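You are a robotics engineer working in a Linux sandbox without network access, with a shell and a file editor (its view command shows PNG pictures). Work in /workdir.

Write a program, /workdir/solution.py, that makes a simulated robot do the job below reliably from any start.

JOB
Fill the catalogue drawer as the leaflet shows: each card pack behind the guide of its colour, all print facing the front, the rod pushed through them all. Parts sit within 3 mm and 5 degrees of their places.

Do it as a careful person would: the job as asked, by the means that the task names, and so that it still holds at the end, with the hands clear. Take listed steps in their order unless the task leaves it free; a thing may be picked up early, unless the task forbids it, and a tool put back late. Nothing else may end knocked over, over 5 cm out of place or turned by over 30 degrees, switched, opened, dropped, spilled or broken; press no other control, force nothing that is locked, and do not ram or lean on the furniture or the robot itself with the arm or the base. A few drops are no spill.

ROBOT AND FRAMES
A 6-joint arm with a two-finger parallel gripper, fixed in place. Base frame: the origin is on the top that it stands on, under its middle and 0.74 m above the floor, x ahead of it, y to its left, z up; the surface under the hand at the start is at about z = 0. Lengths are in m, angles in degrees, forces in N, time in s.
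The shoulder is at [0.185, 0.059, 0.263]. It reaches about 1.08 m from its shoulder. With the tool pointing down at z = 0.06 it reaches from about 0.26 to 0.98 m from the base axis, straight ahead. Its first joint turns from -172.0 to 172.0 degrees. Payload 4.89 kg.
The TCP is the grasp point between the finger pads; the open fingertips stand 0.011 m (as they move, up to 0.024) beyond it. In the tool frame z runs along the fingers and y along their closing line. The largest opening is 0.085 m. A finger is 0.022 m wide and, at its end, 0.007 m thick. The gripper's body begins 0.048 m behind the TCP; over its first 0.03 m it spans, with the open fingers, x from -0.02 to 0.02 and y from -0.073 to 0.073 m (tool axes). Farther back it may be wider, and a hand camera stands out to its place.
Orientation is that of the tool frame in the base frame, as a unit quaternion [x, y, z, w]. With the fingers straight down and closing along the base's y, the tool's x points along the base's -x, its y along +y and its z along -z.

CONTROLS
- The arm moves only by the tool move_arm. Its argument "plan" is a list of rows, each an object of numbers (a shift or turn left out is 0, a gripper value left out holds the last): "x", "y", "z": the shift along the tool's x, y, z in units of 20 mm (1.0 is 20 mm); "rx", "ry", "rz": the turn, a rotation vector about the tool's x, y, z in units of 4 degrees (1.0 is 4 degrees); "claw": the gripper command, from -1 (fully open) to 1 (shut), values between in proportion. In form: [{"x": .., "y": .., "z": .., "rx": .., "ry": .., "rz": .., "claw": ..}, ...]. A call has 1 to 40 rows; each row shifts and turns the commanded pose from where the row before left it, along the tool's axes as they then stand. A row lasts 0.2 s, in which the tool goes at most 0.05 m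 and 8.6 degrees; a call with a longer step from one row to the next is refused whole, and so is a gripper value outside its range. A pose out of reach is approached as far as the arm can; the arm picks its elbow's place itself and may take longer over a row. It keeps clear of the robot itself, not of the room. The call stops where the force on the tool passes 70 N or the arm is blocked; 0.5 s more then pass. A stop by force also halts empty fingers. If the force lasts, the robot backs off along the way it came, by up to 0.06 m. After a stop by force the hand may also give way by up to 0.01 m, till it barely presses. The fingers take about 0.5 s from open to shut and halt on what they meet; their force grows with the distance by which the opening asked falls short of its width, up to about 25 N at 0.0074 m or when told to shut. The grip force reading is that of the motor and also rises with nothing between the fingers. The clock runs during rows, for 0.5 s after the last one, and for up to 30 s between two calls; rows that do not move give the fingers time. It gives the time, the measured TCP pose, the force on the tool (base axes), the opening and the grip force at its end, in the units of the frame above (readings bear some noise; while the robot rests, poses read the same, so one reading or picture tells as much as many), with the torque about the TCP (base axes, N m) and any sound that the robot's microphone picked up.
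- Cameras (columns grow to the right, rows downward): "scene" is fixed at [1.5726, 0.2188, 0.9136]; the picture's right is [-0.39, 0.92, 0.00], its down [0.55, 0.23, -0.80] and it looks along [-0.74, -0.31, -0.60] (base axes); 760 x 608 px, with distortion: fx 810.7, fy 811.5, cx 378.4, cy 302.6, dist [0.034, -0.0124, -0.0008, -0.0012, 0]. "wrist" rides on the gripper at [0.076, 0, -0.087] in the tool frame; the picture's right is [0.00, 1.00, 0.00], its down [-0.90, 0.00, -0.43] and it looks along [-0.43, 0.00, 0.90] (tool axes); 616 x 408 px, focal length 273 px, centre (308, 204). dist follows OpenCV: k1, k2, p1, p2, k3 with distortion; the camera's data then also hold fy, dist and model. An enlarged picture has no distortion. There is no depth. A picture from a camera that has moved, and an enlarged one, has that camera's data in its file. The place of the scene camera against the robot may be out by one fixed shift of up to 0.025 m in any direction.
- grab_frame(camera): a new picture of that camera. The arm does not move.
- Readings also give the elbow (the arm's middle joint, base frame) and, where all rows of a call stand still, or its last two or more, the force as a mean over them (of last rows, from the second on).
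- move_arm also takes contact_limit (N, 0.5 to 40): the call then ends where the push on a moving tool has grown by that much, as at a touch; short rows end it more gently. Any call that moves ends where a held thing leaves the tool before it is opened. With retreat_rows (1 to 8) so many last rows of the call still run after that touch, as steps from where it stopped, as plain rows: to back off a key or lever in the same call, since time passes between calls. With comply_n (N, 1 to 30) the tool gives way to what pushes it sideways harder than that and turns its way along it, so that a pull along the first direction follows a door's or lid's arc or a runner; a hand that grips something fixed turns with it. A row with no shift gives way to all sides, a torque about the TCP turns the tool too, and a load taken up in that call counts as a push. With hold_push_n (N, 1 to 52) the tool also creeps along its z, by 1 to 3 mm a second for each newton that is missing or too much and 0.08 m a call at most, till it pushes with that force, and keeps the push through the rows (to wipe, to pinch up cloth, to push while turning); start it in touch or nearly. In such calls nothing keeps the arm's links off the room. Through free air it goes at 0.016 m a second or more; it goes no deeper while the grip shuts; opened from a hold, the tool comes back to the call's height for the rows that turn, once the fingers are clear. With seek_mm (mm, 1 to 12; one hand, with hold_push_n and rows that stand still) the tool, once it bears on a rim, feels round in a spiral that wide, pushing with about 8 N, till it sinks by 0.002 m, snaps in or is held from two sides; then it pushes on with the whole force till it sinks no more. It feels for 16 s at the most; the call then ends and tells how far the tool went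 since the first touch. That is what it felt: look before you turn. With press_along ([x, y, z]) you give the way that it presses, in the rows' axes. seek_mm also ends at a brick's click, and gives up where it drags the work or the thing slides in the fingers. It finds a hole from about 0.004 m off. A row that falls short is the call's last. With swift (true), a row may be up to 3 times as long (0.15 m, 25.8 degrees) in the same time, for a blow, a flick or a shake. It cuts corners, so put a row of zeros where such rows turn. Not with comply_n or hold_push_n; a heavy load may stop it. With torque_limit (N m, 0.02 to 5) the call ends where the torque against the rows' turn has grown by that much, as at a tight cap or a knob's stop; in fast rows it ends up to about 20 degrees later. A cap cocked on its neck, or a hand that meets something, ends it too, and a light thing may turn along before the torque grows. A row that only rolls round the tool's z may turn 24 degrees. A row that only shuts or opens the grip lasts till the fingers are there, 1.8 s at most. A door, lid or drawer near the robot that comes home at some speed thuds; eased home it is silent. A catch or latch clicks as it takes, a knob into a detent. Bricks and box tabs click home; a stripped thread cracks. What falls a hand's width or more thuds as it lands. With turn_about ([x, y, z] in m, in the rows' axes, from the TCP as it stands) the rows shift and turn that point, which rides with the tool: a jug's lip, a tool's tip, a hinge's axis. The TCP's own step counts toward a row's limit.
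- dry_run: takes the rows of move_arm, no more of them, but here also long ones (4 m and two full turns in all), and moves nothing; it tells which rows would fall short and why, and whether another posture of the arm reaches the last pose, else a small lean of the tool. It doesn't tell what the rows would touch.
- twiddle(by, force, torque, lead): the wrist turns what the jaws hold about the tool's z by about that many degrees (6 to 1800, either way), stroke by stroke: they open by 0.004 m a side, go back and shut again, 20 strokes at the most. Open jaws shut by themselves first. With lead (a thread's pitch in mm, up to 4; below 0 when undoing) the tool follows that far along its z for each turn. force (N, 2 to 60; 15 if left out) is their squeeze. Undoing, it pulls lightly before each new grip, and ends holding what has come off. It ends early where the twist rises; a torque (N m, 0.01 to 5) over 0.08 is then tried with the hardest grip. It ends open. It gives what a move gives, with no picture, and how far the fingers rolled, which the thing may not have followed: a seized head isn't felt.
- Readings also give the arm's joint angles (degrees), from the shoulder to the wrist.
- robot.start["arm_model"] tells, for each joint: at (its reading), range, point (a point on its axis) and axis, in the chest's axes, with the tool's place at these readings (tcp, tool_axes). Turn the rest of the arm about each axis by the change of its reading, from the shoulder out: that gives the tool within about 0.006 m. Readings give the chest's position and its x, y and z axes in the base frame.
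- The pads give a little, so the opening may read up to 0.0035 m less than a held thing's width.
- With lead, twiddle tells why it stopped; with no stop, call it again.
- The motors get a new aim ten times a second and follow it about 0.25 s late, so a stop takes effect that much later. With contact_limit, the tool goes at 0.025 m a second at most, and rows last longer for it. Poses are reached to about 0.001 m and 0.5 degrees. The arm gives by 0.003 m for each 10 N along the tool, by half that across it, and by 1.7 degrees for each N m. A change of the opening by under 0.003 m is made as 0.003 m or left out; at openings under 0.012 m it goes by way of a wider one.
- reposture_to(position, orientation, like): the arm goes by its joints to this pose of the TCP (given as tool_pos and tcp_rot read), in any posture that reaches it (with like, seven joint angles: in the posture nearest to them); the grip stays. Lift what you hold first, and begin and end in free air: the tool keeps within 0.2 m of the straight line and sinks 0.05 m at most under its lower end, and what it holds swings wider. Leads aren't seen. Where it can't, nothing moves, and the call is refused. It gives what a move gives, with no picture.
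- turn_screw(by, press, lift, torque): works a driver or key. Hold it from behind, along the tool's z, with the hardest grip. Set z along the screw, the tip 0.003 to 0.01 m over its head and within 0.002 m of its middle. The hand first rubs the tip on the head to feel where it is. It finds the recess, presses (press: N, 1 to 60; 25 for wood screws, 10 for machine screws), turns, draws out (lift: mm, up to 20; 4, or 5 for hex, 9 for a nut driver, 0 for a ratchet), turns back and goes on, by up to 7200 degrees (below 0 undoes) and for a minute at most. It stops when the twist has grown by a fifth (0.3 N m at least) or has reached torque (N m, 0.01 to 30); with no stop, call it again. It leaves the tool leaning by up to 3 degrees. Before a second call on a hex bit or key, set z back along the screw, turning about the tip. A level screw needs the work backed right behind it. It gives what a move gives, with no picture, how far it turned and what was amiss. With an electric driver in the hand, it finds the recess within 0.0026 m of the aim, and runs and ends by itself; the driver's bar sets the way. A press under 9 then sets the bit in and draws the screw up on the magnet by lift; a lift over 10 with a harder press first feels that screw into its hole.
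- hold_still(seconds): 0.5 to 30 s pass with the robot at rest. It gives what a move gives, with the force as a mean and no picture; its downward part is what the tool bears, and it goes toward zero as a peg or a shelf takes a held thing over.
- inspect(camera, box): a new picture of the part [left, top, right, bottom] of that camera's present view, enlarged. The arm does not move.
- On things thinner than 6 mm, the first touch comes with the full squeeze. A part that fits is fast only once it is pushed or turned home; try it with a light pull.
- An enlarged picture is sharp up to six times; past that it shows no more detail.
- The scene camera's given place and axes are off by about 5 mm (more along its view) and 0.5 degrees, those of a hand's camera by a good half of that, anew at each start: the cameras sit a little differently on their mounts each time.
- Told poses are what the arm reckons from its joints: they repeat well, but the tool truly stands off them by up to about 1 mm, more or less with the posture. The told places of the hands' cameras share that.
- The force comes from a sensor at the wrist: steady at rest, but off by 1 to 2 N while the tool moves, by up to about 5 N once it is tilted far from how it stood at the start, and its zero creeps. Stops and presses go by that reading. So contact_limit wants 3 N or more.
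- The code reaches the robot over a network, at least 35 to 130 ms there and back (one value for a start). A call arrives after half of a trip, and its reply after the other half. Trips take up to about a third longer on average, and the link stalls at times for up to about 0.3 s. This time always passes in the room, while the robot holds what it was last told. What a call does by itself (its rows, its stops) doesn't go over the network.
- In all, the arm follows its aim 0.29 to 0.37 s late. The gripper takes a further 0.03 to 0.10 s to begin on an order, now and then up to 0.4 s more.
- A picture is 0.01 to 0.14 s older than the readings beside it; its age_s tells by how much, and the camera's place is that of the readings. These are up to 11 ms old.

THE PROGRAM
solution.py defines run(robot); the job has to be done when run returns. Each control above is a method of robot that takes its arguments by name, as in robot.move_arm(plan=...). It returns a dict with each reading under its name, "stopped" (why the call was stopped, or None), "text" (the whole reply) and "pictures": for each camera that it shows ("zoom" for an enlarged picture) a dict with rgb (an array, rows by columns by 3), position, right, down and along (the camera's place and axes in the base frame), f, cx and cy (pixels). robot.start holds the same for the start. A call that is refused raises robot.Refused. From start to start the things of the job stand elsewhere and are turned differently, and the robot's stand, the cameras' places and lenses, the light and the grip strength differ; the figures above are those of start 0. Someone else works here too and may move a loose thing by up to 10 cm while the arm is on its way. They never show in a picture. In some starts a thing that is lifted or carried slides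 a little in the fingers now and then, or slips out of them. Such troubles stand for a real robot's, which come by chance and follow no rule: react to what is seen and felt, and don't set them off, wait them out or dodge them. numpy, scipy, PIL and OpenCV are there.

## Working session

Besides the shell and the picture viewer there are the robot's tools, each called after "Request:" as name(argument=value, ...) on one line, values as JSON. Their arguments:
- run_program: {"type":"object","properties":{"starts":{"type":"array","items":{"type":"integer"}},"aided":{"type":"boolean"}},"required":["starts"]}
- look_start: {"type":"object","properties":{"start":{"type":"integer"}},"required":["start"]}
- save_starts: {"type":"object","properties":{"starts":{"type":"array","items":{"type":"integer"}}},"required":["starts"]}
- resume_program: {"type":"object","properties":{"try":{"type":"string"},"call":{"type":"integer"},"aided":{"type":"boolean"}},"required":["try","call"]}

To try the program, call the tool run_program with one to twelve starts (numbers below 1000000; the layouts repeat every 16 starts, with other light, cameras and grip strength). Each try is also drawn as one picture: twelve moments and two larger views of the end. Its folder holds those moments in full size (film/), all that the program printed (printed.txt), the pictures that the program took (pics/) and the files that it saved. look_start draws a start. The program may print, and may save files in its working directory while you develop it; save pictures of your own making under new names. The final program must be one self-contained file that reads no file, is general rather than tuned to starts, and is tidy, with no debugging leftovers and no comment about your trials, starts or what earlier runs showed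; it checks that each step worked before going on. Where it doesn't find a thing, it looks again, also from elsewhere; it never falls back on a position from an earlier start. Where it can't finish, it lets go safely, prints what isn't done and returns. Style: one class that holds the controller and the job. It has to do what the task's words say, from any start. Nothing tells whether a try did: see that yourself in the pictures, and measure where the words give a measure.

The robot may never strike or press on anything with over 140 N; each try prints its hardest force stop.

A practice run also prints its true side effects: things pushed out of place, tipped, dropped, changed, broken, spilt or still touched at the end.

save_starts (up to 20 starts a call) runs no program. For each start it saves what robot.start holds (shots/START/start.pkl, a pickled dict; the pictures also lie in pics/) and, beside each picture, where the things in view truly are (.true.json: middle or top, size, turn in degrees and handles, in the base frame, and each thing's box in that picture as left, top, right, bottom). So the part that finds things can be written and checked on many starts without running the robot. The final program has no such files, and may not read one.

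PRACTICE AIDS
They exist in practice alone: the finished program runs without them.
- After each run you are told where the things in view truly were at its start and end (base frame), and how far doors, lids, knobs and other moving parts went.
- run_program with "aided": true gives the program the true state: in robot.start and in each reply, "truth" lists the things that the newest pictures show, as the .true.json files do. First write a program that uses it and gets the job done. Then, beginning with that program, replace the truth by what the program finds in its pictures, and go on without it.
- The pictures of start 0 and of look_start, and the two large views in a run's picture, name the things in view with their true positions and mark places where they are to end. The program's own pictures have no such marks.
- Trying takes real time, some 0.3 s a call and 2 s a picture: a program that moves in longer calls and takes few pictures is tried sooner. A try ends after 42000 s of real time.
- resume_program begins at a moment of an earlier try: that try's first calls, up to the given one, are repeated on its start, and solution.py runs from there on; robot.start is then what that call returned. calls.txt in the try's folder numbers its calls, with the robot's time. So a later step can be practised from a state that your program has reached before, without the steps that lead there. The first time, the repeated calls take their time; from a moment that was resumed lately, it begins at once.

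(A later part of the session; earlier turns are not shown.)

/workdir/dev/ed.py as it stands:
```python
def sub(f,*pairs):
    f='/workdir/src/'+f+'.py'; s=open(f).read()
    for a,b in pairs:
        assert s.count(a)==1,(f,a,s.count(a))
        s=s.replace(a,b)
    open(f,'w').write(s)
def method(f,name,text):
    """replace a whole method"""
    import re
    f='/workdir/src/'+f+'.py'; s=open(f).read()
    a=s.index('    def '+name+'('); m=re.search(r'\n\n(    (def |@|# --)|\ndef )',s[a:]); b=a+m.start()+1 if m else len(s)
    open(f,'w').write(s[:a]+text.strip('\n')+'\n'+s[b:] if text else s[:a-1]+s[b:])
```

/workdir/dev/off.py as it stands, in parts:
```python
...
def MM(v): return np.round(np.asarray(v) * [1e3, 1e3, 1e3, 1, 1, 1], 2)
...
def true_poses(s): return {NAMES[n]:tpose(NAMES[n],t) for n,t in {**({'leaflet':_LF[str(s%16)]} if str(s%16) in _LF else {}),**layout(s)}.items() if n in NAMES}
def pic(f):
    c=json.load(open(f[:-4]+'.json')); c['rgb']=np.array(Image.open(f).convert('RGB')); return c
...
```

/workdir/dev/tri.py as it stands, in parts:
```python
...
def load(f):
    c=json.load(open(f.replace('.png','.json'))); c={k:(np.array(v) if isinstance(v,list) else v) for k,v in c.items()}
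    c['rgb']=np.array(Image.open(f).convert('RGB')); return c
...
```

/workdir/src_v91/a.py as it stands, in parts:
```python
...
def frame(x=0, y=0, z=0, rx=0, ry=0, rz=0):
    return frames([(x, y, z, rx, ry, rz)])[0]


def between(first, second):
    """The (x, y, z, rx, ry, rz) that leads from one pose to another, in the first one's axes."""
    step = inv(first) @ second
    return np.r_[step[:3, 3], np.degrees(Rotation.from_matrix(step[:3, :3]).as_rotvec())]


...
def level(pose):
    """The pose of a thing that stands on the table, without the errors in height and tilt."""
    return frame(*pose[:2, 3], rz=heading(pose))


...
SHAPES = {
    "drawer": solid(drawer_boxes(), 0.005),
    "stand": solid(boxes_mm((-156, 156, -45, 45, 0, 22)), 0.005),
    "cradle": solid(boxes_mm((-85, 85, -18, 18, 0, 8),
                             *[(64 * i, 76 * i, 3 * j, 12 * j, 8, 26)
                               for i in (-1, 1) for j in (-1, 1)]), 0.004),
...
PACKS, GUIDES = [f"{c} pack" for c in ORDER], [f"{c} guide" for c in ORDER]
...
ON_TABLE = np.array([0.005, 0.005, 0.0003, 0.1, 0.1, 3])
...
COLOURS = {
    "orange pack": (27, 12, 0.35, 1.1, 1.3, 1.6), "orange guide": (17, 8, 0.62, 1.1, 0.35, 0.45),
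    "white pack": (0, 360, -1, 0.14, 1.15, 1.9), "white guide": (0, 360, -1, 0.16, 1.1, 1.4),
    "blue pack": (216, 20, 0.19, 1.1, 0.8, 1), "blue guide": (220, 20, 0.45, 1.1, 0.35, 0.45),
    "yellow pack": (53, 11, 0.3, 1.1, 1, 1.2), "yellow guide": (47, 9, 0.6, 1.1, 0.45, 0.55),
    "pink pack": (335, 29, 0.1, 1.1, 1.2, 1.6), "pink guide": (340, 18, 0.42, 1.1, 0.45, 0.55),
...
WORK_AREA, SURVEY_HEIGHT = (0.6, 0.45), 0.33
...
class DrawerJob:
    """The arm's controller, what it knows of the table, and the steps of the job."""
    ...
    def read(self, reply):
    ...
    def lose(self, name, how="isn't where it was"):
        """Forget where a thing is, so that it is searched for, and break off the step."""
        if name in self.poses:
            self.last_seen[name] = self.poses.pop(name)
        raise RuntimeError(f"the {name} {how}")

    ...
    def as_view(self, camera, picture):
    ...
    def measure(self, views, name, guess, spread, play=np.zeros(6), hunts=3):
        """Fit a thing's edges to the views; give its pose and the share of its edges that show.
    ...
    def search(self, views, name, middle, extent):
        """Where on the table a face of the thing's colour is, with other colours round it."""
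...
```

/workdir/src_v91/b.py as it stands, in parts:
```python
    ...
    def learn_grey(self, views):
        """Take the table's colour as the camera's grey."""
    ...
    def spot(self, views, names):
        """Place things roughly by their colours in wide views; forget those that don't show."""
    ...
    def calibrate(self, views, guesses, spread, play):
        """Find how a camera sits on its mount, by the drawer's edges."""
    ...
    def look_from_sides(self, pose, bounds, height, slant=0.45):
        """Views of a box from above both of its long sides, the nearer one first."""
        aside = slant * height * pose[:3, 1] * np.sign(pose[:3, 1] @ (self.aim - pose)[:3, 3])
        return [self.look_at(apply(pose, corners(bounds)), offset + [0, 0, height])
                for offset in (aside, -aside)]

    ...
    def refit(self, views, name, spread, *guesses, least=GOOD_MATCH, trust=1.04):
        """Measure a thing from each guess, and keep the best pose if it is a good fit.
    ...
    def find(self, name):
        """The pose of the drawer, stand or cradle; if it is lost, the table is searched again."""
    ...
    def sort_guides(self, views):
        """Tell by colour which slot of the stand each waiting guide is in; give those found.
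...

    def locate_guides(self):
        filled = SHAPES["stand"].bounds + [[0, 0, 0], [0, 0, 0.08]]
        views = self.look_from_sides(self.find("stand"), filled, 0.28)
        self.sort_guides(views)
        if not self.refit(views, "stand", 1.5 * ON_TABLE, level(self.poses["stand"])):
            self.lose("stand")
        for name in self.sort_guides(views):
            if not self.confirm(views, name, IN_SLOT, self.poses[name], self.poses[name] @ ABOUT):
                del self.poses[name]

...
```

View /tmp/k.png

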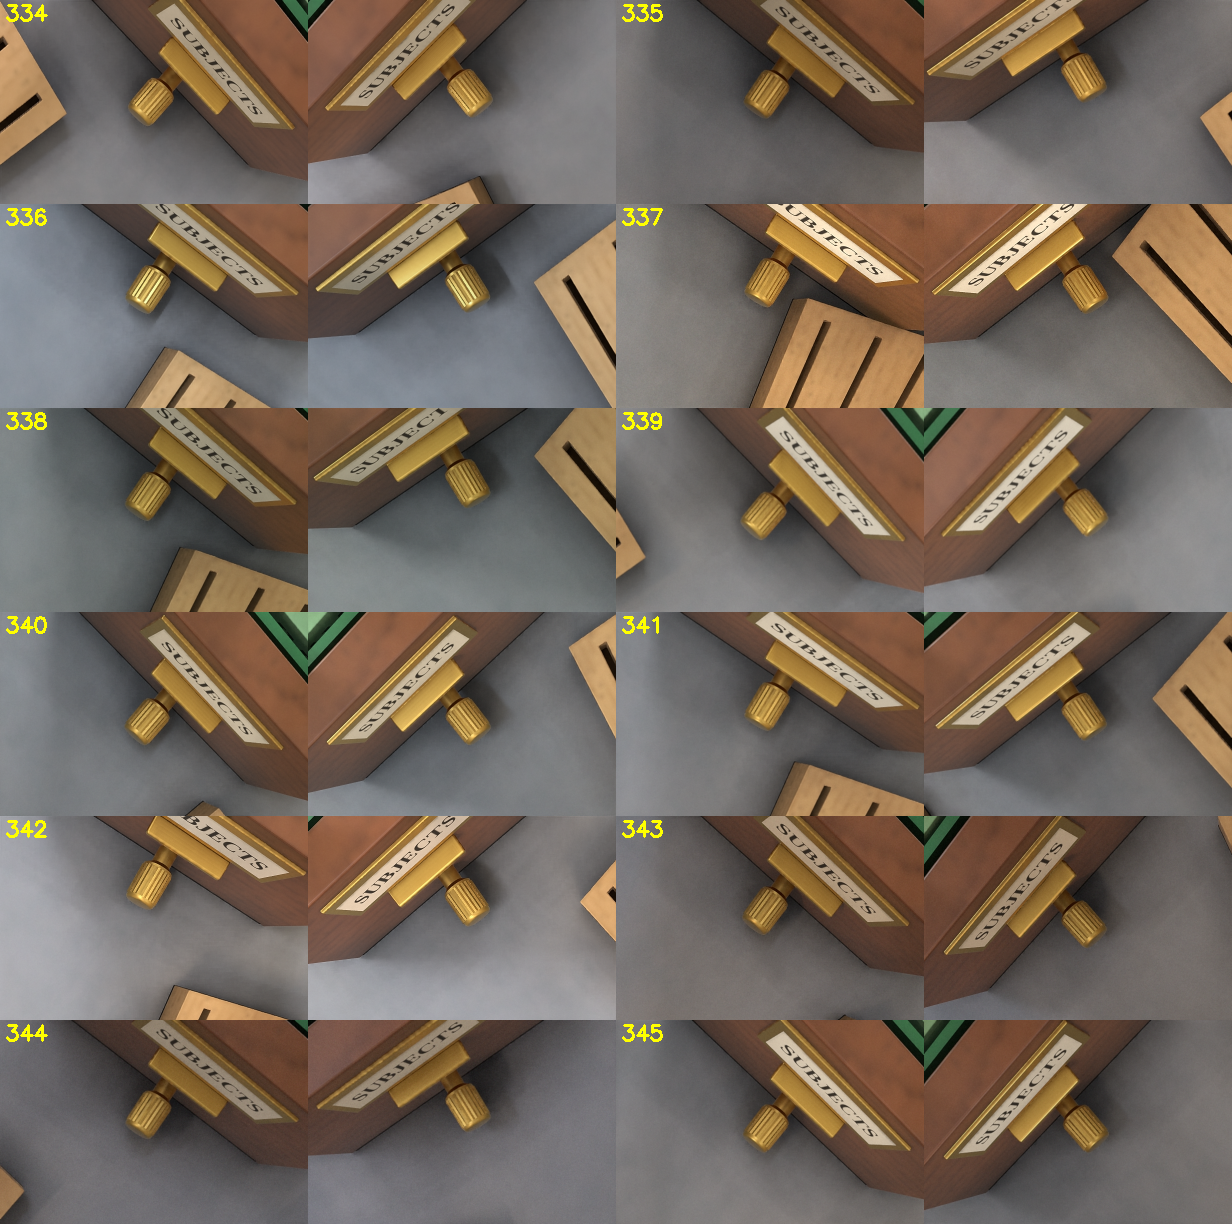

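View /workdir/runs/092_start342/film.png

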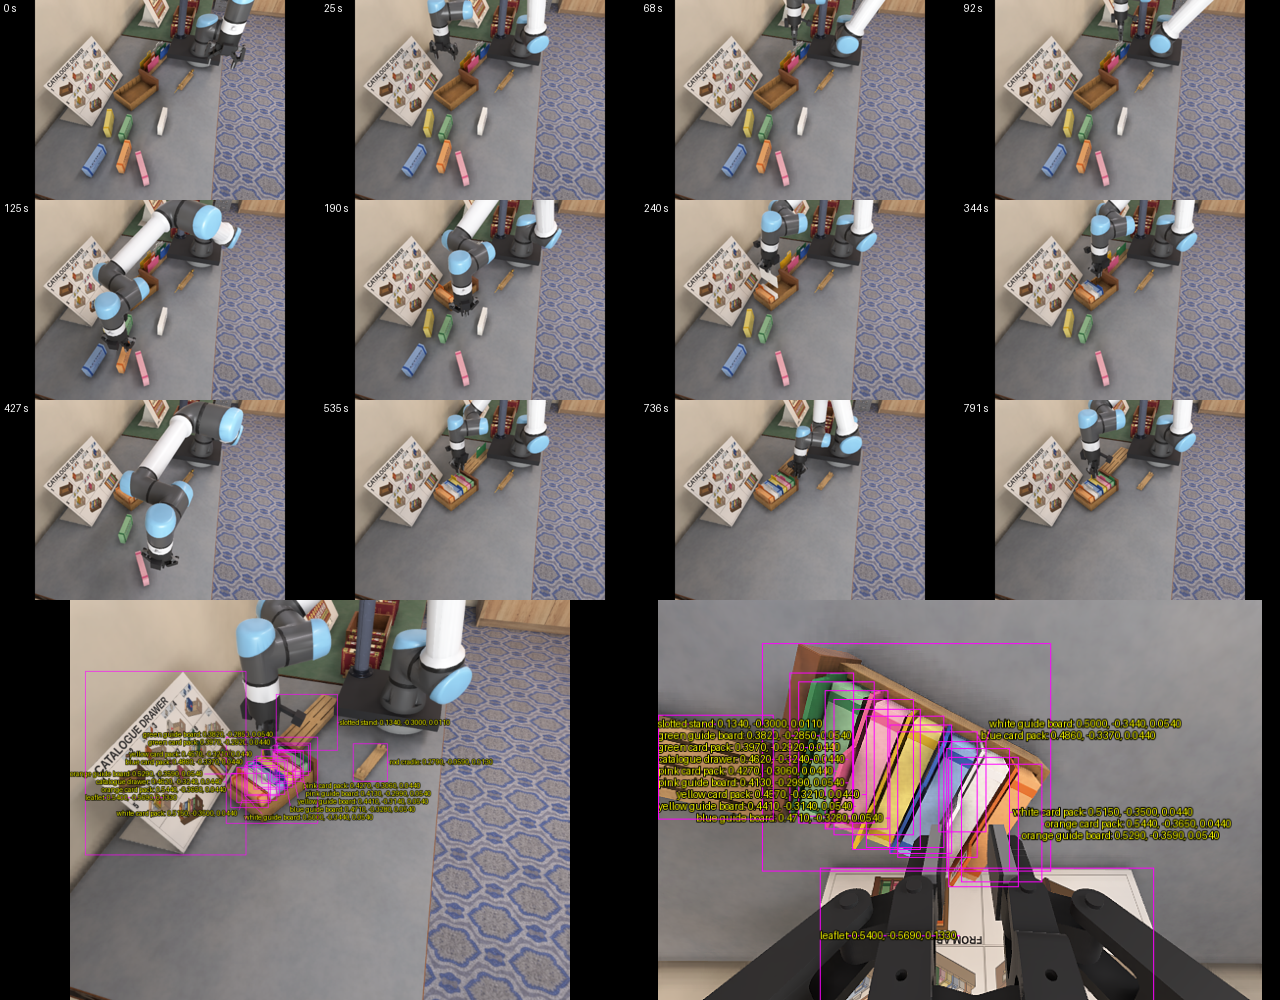

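```bash
cd /workdir; ls runs/092_start342/pics/*.png | head -32 | xargs -n1 basename | tr '\n' ' '; cat dev/t21.py; python3 - <<'E'
import glob,cv2,numpy as np
ps=sorted(glob.glob('/workdir/runs/092_start342/pics/*.png'),key=lambda p:int(p.split('/')[-1].split('_')[0]))[:30]
T=[]
for p in ps:
    t=cv2.resize(cv2.imread(p),(280,190),interpolation=cv2.INTER_AREA); cv2.putText(t,p.split('/')[-1][:-4],(4,16),0,.5,(0,255,255),1); T.append(t)
cv2.imwrite('/tmp/m.png',np.vstack([np.hstack(T[i:i+5]) for i in range(0,30,5)]))
E
```

```text
000_scene.png 000_wrist.png 005_wrist.png 007_wrist.png 010_wrist.png 012_wrist.png 013_zoom.png 016_zoom.png 018_zoom.png 021_zoom.png 023_zoom.png 024_zoom.png 028_zoom.png 030_zoom.png 036_wrist.png 039_wrist.png 042_wrist.png 044_wrist.png 045_zoom.png 048_zoom.png 050_zoom.png 056_wrist.png 059_wrist.png 062_wrist.png 064_wrist.png 065_zoom.png 068_zoom.png 070_zoom.png 073_zoom.png 075_zoom.png 078_zoom.png 080_zoom.png from off import *
import multiprocessing as mp,re
cv2.setNumThreads(1)
def jobs():
    ds=[os.path.basename(os.path.dirname(f)) for f in sorted(glob.glob('/workdir/runs/*/states.pkl'))]
    for d in ds:
        if int(d[:3])<55 or not os.path.exists('/workdir/runs/'+d+'/log.txt'): continue
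        L=open('/workdir/runs/'+d+'/log.txt').read()
        if 'search stand' in L and '> get_bearings' in L: yield d,0
    for d in('090_start512','090_start502'):
        for lo in(25,41): yield d,lo
def one(a):
    d,lo=a
    try:
        r=Run(d); ns=[n for n in sorted(r.states) if n>lo][:5]; vs=r.views(*ns)
        j=r.at(min(n for n in r.states if 'cradle' in r.states[n]['poses'])); t=r.true['stand']
    except Exception as e: return
    D=j.poses['drawer']; out=[]
    for sat in(.32,.33,.34):
        COLOURS['stand']=(0,360,sat,1.1,.18,.22)
        j.poses={'drawer':D}; p,s=j.search(vs,'stand',j.middle,WORK_AREA); out.append((s,norm(p[:2,3]-t[:2,3])*1e3))
    return a,np.array(out)
if __name__=='__main__':
    with mp.Pool(2) as p: R=[x for x in p.map(one,list(jobs()),1) if x]
    A=np.array([x[1] for x in R]); print(len(A))
    for k in range(3): print('score',np.sort(A[:,k,0])[:4],'err',np.sort(A[:,k,1])[-8:].round(),np.median(A[:,k,1]).round())
    for a,o in R:
        if o[:,1].max()>30: print(a,o.ravel())
```

View /tmp/m.png

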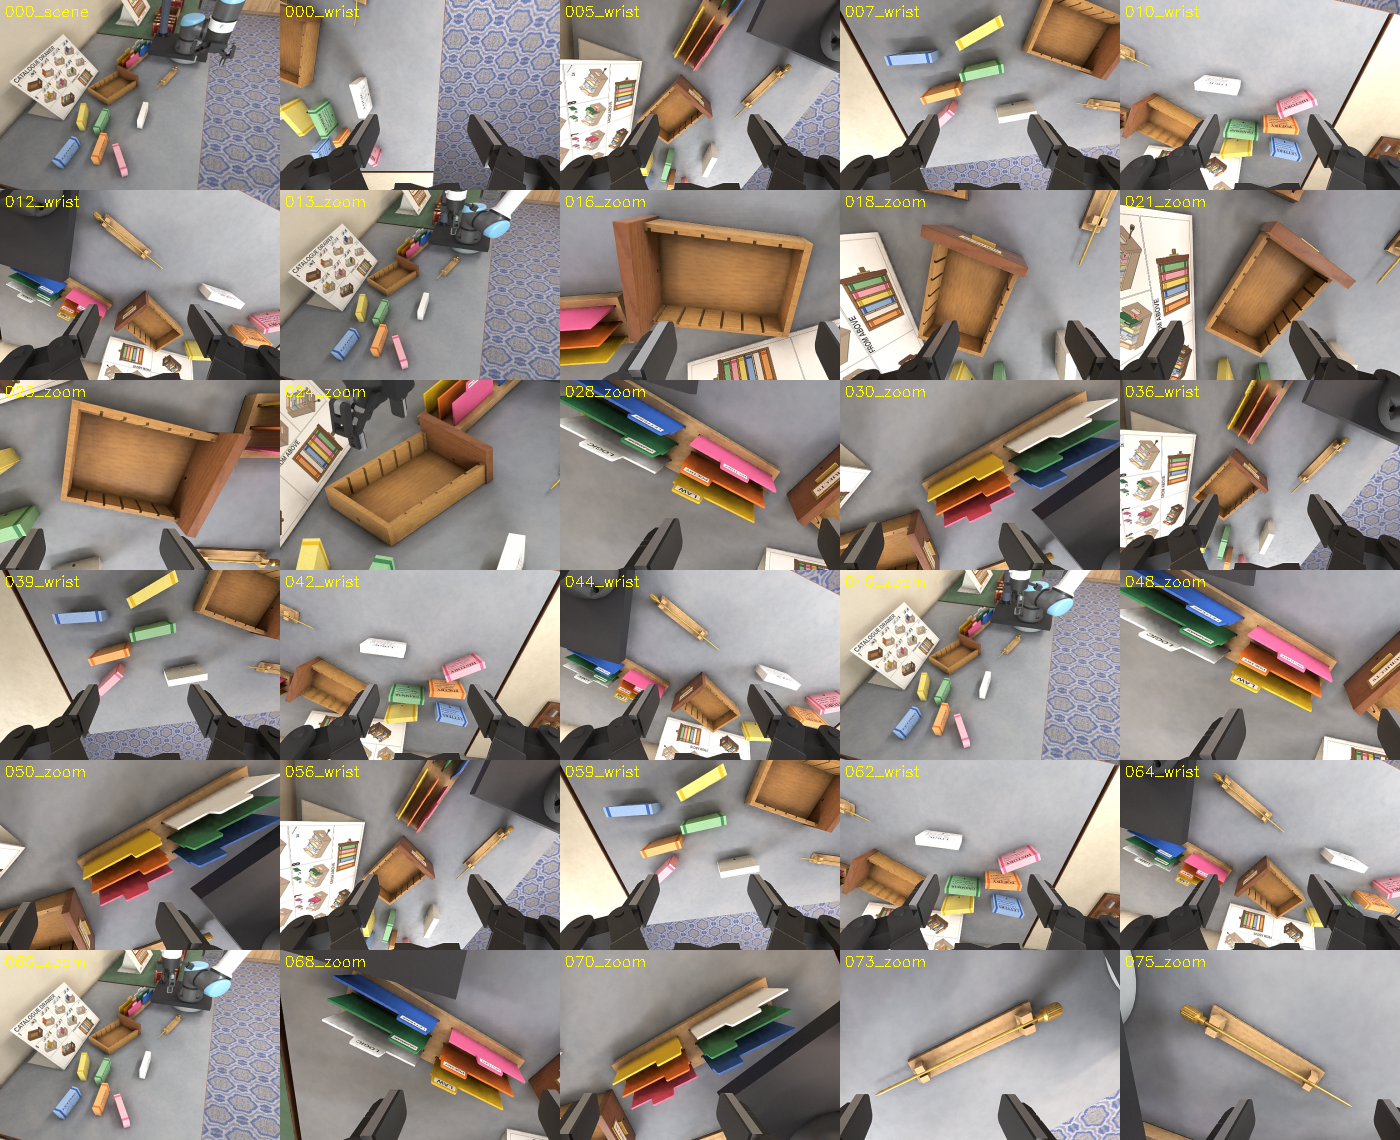

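```bash
cd /workdir; cat dev/off.py; cat runs/092_start342/pics/028_zoom.json; echo; cat runs/092_start342/pics/000_wrist.json; nproc
```

```text
import sys,os,glob,json,pickle,numpy as np,cv2,importlib.util
os.system('cd /workdir; cat src/[a-z].py > src/main.py')
sys.path[:0]=['/workdir/src','/workdir/dev']
from main import *
import main
from PIL import Image
from truth import layout
np.set_printoptions(suppress=True,linewidth=220,precision=2)
NAMES = {"catalogue drawer": "drawer", "brass drawer rod": "rod", "rod cradle": "cradle", "slotted stand": "stand", "leaflet": "leaflet"}
for _c in ORDER: NAMES[_c + " card pack"] = _c + " pack"; NAMES[_c + " guide board"] = _c + " guide"
def MM(v): return np.round(np.asarray(v) * [1e3, 1e3, 1e3, 1, 1, 1], 2)
def tpose(name,t):
    p=frame(*t['centre'],rz=t['yaw'])
    if name=='leaflet': p=p@frame(y=-0.021)
    if name=='leaflet' or name in('drawer','stand','cradle') or ('pack' in name and t['centre'][2]<0.04): p[2,3]=0; return p
    return p@frame(z=-SHAPES[name].bounds.mean(0)[2])
_LF=json.load(open('/workdir/dev/leaflets.json'))
def true_poses(s): return {NAMES[n]:tpose(NAMES[n],t) for n,t in {**({'leaflet':_LF[str(s%16)]} if str(s%16) in _LF else {}),**layout(s)}.items() if n in NAMES}
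def pic(f):
    c=json.load(open(f[:-4]+'.json')); c['rgb']=np.array(Image.open(f).convert('RGB')); return c
class Run:
    def __init__(s,d):
        s.d=d=glob.glob(f'/workdir/runs/{d}')[0]; s.start=int(d.split('start')[-1].split('_')[0])
        s.states={st['n']:st for st in pickle.load(open(d+'/states.pkl','rb'))}
        s.job=j=DrawerJob.__new__(DrawerJob); j.random=np.random.default_rng(0); j.pace=.045; j.stopped=None
        s.at(min(s.states))
        j.lenses={c:j.as_view(c,pic(sorted(glob.glob(f'{d}/pics/*_{c}.png'))[0])) for c in('wrist','scene')}
        s.true=true_poses(s.start)
    def at(s,n):
        for k,v in s.states[n].items():
            if k not in('n','camera','T'): setattr(s.job,k,v.copy() if hasattr(v,'copy') else v)
        s.T=s.states[n]['T']; return s.job
    def file(s,n):
        fs=sorted(glob.glob(f'{s.d}/pics/*.png'),key=lambda f:int(os.path.basename(f).split('_')[0]))
        return fs[len(fs)-len(s.states)+sorted(s.states).index(n)]
    def view(s,n):
        j=s.job; keep=j.tool,j.opening; st=s.states[n]; j.tool,j.opening=st['tool'],st['opening']
        p=pic(s.file(n)); v=j.as_view(st['camera'],p); v.raw=p['rgb']; v.n=n; j.tool,j.opening=keep
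        if st['camera']=='wrist': j.camera_in_tool=inv(st['tool'])@v.told
        return v
    def views(s,*ns): return [s.view(n) for n in ns]
def overlay(j,v,items=()):
    im=np.ascontiguousarray(v.raw.copy())
    for name,pose in items:
        a,b=j.visible_edges(v,name,pose)
        for p in project(v,apply(inv(j.eye(v))@pose,a)): cv2.circle(im,tuple(int(x) for x in np.round(p*16)),14,(0,255,255),-1,cv2.LINE_AA,4)
    return im
def show(ims,cols=2,out='/tmp/o.png',scale=1):
    h=max(i.shape[0] for i in ims);w=max(i.shape[1] for i in ims);rows=-(-len(ims)//cols)
    W=np.zeros((h*rows,w*cols,3),np.uint8)
    for k,i in enumerate(ims): W[k//cols*h:k//cols*h+i.shape[0],k%cols*w:k%cols*w+i.shape[1]]=i
    if scale!=1: W=cv2.resize(W,None,fx=scale,fy=scale,interpolation=cv2.INTER_AREA)
    Image.fromarray(W).save(out)
{"position": [0.2113, -0.1966, 0.3308], "right": [0.9661, 0.2579, -0.0037], "down": [0.2341, -0.8708, 0.4323], "along": [0.1082, -0.4186, -0.9017], "f": 421.3, "cx": 406.0, "cy": 233.3, "age_s": 0.036}
{"position": [0.4384, 0.0928, 0.4397], "right": [0.0016, 1.0, -0.001], "down": [0.9027, -0.001, 0.4302], "along": [0.4302, -0.0016, -0.9027], "f": 272.9, "cx": 308.0, "cy": 204.0, "age_s": 0.04}2
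```

Request:
save_starts(starts=[342])

```text
shots/342: start.pkl, pics/000_scene.true.json, pics/000_wrist.true.json
```

```bash
cd /workdir/dev; cat > t25.py <<'E'
from off import *
from types import SimpleNamespace as NS
j=DrawerJob(NS(start=pickle.load(open('/workdir/shots/342/start.pkl','rb'))))
T=true_poses(342); d='/workdir/runs/092_start342/pics/'
def view(n,cam='wrist'):
    p=pic(glob.glob(d+'%03d_*.png'%n)[0]); v=j.as_view(cam,p)
    if cam=='wrist': j.tool=v.told@inv(j.camera_in_tool); v=j.as_view(cam,p)
    v.raw=p['rgb']; return v
S=[[view(n) for n in ns[:4]]+[view(ns[4],'scene')] for ns in((5,7,10,12,13),(36,39,42,44,45),(56,59,62,64,65))]
j.learn_grey(S[0][:-1]); j.learn_grey(S[0][-1:]); j.poses['drawer']=T['drawer']
j.calibrate([view(n) for n in(16,18,21,23)],[T['drawer']],ON_TABLE,.003)
j.calibrate([view(24,'scene')],3*[j.poses['drawer']],np.zeros(6),.016)
j.spot(S[0],['leaflet']); base=dict(j.poses)
def off(p):
    o=MM(between(T['stand'],p)); o[5]=(o[5]+90)%180-90; return o[[0,1,5]]
for vs,close in zip(S,((28,30),(48,50),(68,70))):
    for sat in(.25,.35):
        COLOURS['stand']=(0,360,sat,1.1,.18,.22); j.poses=dict(base)
        p,s=j.search(vs,'stand',j.middle,WORK_AREA); print('sat',sat,round(s,2),off(p))
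    cv=[view(n) for n in close]
    for x in(0,-.03,.03):
        j.poses=dict(base); g=j.poses['stand']=p@frame(x=x); j.sort_guides(cv)
        q,m=j.measure(cv,'stand',g,1.5*ON_TABLE)
        j.poses['stand']=p; j.sort_guides(cv); q2,m2=j.measure(cv,'stand',g,1.5*ON_TABLE)
        print('   shift',x,off(g),'->',round(m,2),off(q),'| guides unshifted',round(m2,2),off(q2))
E
timeout 550 python3 t25.py
```

```text
sat 0.25 0.8 [-56.56  10.11   0.95]
sat 0.35 0.81 [-55.82   7.12   4.25]
   shift 0 [-55.82   7.12   4.25] -> 0.46 [-49.27   0.76  -0.3 ] | guides unshifted 0.46 [-50.79   0.77  -0.29]
   shift -0.03 [-85.74   4.9    4.25] -> 0.43 [-79.95   0.93  -0.29] | guides unshifted 0.42 [-87.87   0.98  -0.27]
   shift 0.03 [-25.91   9.34   4.25] -> 0.75 [-0.11  0.3  -0.37] | guides unshifted 0.49 [-37.51   0.74  -0.29]
sat 0.25 0.75 [6.35 6.2  2.72]
sat 0.35 0.77 [4.79 7.23 2.61]
   shift 0 [4.79 7.23 2.61] -> 0.8 [-0.01  0.6  -0.29] | guides unshifted 0.78 [ 0.01  0.58 -0.31]
   shift -0.03 [-25.18   5.86   2.61] -> 0.75 [ 0.21  0.1  -0.23] | guides unshifted 0.78 [-0.04  0.59 -0.29]
   shift 0.03 [34.76  8.59  2.61] -> 0.67 [ 0.2   0.48 -0.36] | guides unshifted 0.63 [39.72  0.18 -0.41]
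sat 0.25 0.83 [-7.69  3.47  2.5 ]
sat 0.35 0.83 [-7.3   2.93  2.79]
   shift 0 [-7.3   2.93  2.79] -> 0.76 [-0.02  0.74 -0.35] | guides unshifted 0.76 [ 0.09  0.8  -0.32]
   shift -0.03 [22.66  4.39  2.79] -> 0.73 [ 0.24  0.84 -0.3 ] | guides unshifted 0.77 [ 0.14  0.81 -0.31]
   shift 0.03 [-37.27   1.46   2.79] -> 0.52 [-32.02   1.01  -0.3 ] | guides unshifted 0.54 [-34.13   0.99  -0.3 ]
```

```bash
cd /workdir/dev; python3 - <<'E'
from ed import *
sub('b',('''    def locate_guides(self):
        filled = SHAPES["stand"].bounds + [[0, 0, 0], [0, 0, 0.08]]
        views = self.look_from_sides(self.find("stand"), filled, 0.28)
        self.sort_guides(views)
        if not self.refit(views, "stand", 1.5 * ON_TABLE, level(self.poses["stand"])):
            self.lose("stand")
''','''    def locate_stand(self):
        """The guides hide where the stand ends, so a fit that fails is begun again farther on."""
        guess = level(self.find("stand"))
        filled = SHAPES["stand"].bounds + [[0, 0, 0], [0, 0, 0.08]]
        views = self.look_from_sides(guess, filled, 0.28)
        for x in (0, 0.04, -0.04):
            self.poses["stand"] = guess @ frame(x)
            self.sort_guides(views)
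            if self.refit(views, "stand", 1.5 * ON_TABLE, self.poses["stand"]):
                return views
        self.lose("stand")

    def locate_guides(self):
        views = self.locate_stand()
'''))
E
python3 - <<'E'
s=open('t25.py').read()
s=s[:s.index('for vs,close')]+'''
for close in((28,30),(48,50),(68,70)):
    cv=[view(n) for n in close]; j.look_from_sides=lambda *a:cv
    for x in(-.07,-.056,-.04,-.025,0,.04):
        j.poses={**base,'stand':T['stand']@frame(x,.007,rz=3)}
        try: j.locate_guides(); print(close,x,off(j.poses['stand']),[round(1e3*norm(j.poses[g][:2,3]-T[g][:2,3]),1).item() if g in j.poses else None for g in GUIDES])
        except RuntimeError as e: print(close,x,e)
'''
open('t26.py','w').write(s)
E
timeout 560 python3 t26.py
```

```text
(28, 30) -0.07 [-0.22  0.21 -0.38] [0.3, 0.2, 0.3, 0.4, 0.2, 0.3]
(28, 30) -0.056 [-0.18  0.31 -0.38] [0.3, 0.2, 0.3, 0.4, 0.2, 0.3]
(28, 30) -0.04 [-0.02 -0.12 -0.27] [0.4, 0.2, 0.3, 0.4, 0.3, 0.3]
(28, 30) -0.025 [ 0.02 -0.13 -0.28] [0.4, 0.2, 0.3, 0.4, 0.3, 0.3]
(28, 30) 0 [-0.05  0.32 -0.37] [0.3, 0.2, 0.3, 0.4, 0.2, 0.3]
(28, 30) 0.04 [-0.16  0.53 -0.28] [0.3, 0.2, 0.3, 0.4, 0.2, 0.3]
(48, 50) -0.07 [ 0.04  0.43 -0.38] [0.1, 0.4, 0.5, 0.3, 0.2, 0.5]
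(48, 50) -0.056 [ 0.14  0.47 -0.37] [0.1, 0.4, 0.6, 0.3, 0.2, 0.5]
(48, 50) -0.04 [-0.04  0.32 -0.39] [0.1, 0.4, 0.5, 0.3, 0.2, 0.5]
(48, 50) -0.025 [ 0.07  0.4  -0.39] [0.1, 0.4, 0.5, 0.3, 0.2, 0.5]
(48, 50) 0 [ 0.15  0.38 -0.38] [0.1, 0.4, 0.5, 0.3, 0.2, 0.5]
(48, 50) 0.04 [ 0.15 -0.35 -0.02] [0.0, 0.4, 0.5, 0.3, 0.3, 0.5]
(68, 70) -0.07 [ 0.17  0.83 -0.28] [0.4, 0.3, 0.8, 0.4, 0.2, 0.5]
(68, 70) -0.056 [ 0.13  0.77 -0.34] [0.4, 0.3, 0.8, 0.4, 0.2, 0.5]
(68, 70) -0.04 [-0.18  0.58 -0.4 ] [0.5, 0.3, 0.8, 0.4, 0.2, 0.5]
(68, 70) -0.025 [ 0.23  0.84 -0.3 ] [0.4, 0.3, 0.8, 0.4, 0.2, 0.5]
(68, 70) 0 [ 0.21  0.85 -0.29] [0.4, 0.3, 0.8, 0.4, 0.2, 0.5]
(68, 70) 0.04 [ 0.23  0.87 -0.3 ] [0.4, 0.3, 0.8, 0.4, 0.2, 0.5]
```

```bash
cd /workdir; sh dev/mk.sh; cp src/main.py solution.py; python3 -m py_compile solution.py; diff solution.py dev/solution_v91.py; awk 'length>100' solution.py | wc -l; cp solution.py dev/solution_v93.py; cp -r src src_v93
```

```text
1073,1084d1072
<     def locate_stand(self):
<         """The guides hide where the stand ends, so a fit that fails is begun again farther on."""
<         guess = level(self.find("stand"))
<         filled = SHAPES["stand"].bounds + [[0, 0, 0], [0, 0, 0.08]]
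<         views = self.look_from_sides(guess, filled, 0.28)
<         for x in (0, 0.04, -0.04):
<             self.poses["stand"] = guess @ frame(x)
<             self.sort_guides(views)
<             if self.refit(views, "stand", 1.5 * ON_TABLE, self.poses["stand"]):
<                 return views
<         self.lose("stand")
< 
1086c1074,1078
<         views = self.locate_stand()
---
>         filled = SHAPES["stand"].bounds + [[0, 0, 0], [0, 0, 0.08]]
>         views = self.look_from_sides(self.find("stand"), filled, 0.28)
>         self.sort_guides(views)
>         if not self.refit(views, "stand", 1.5 * ON_TABLE, level(self.poses["stand"])):
>             self.lose("stand")
0
```

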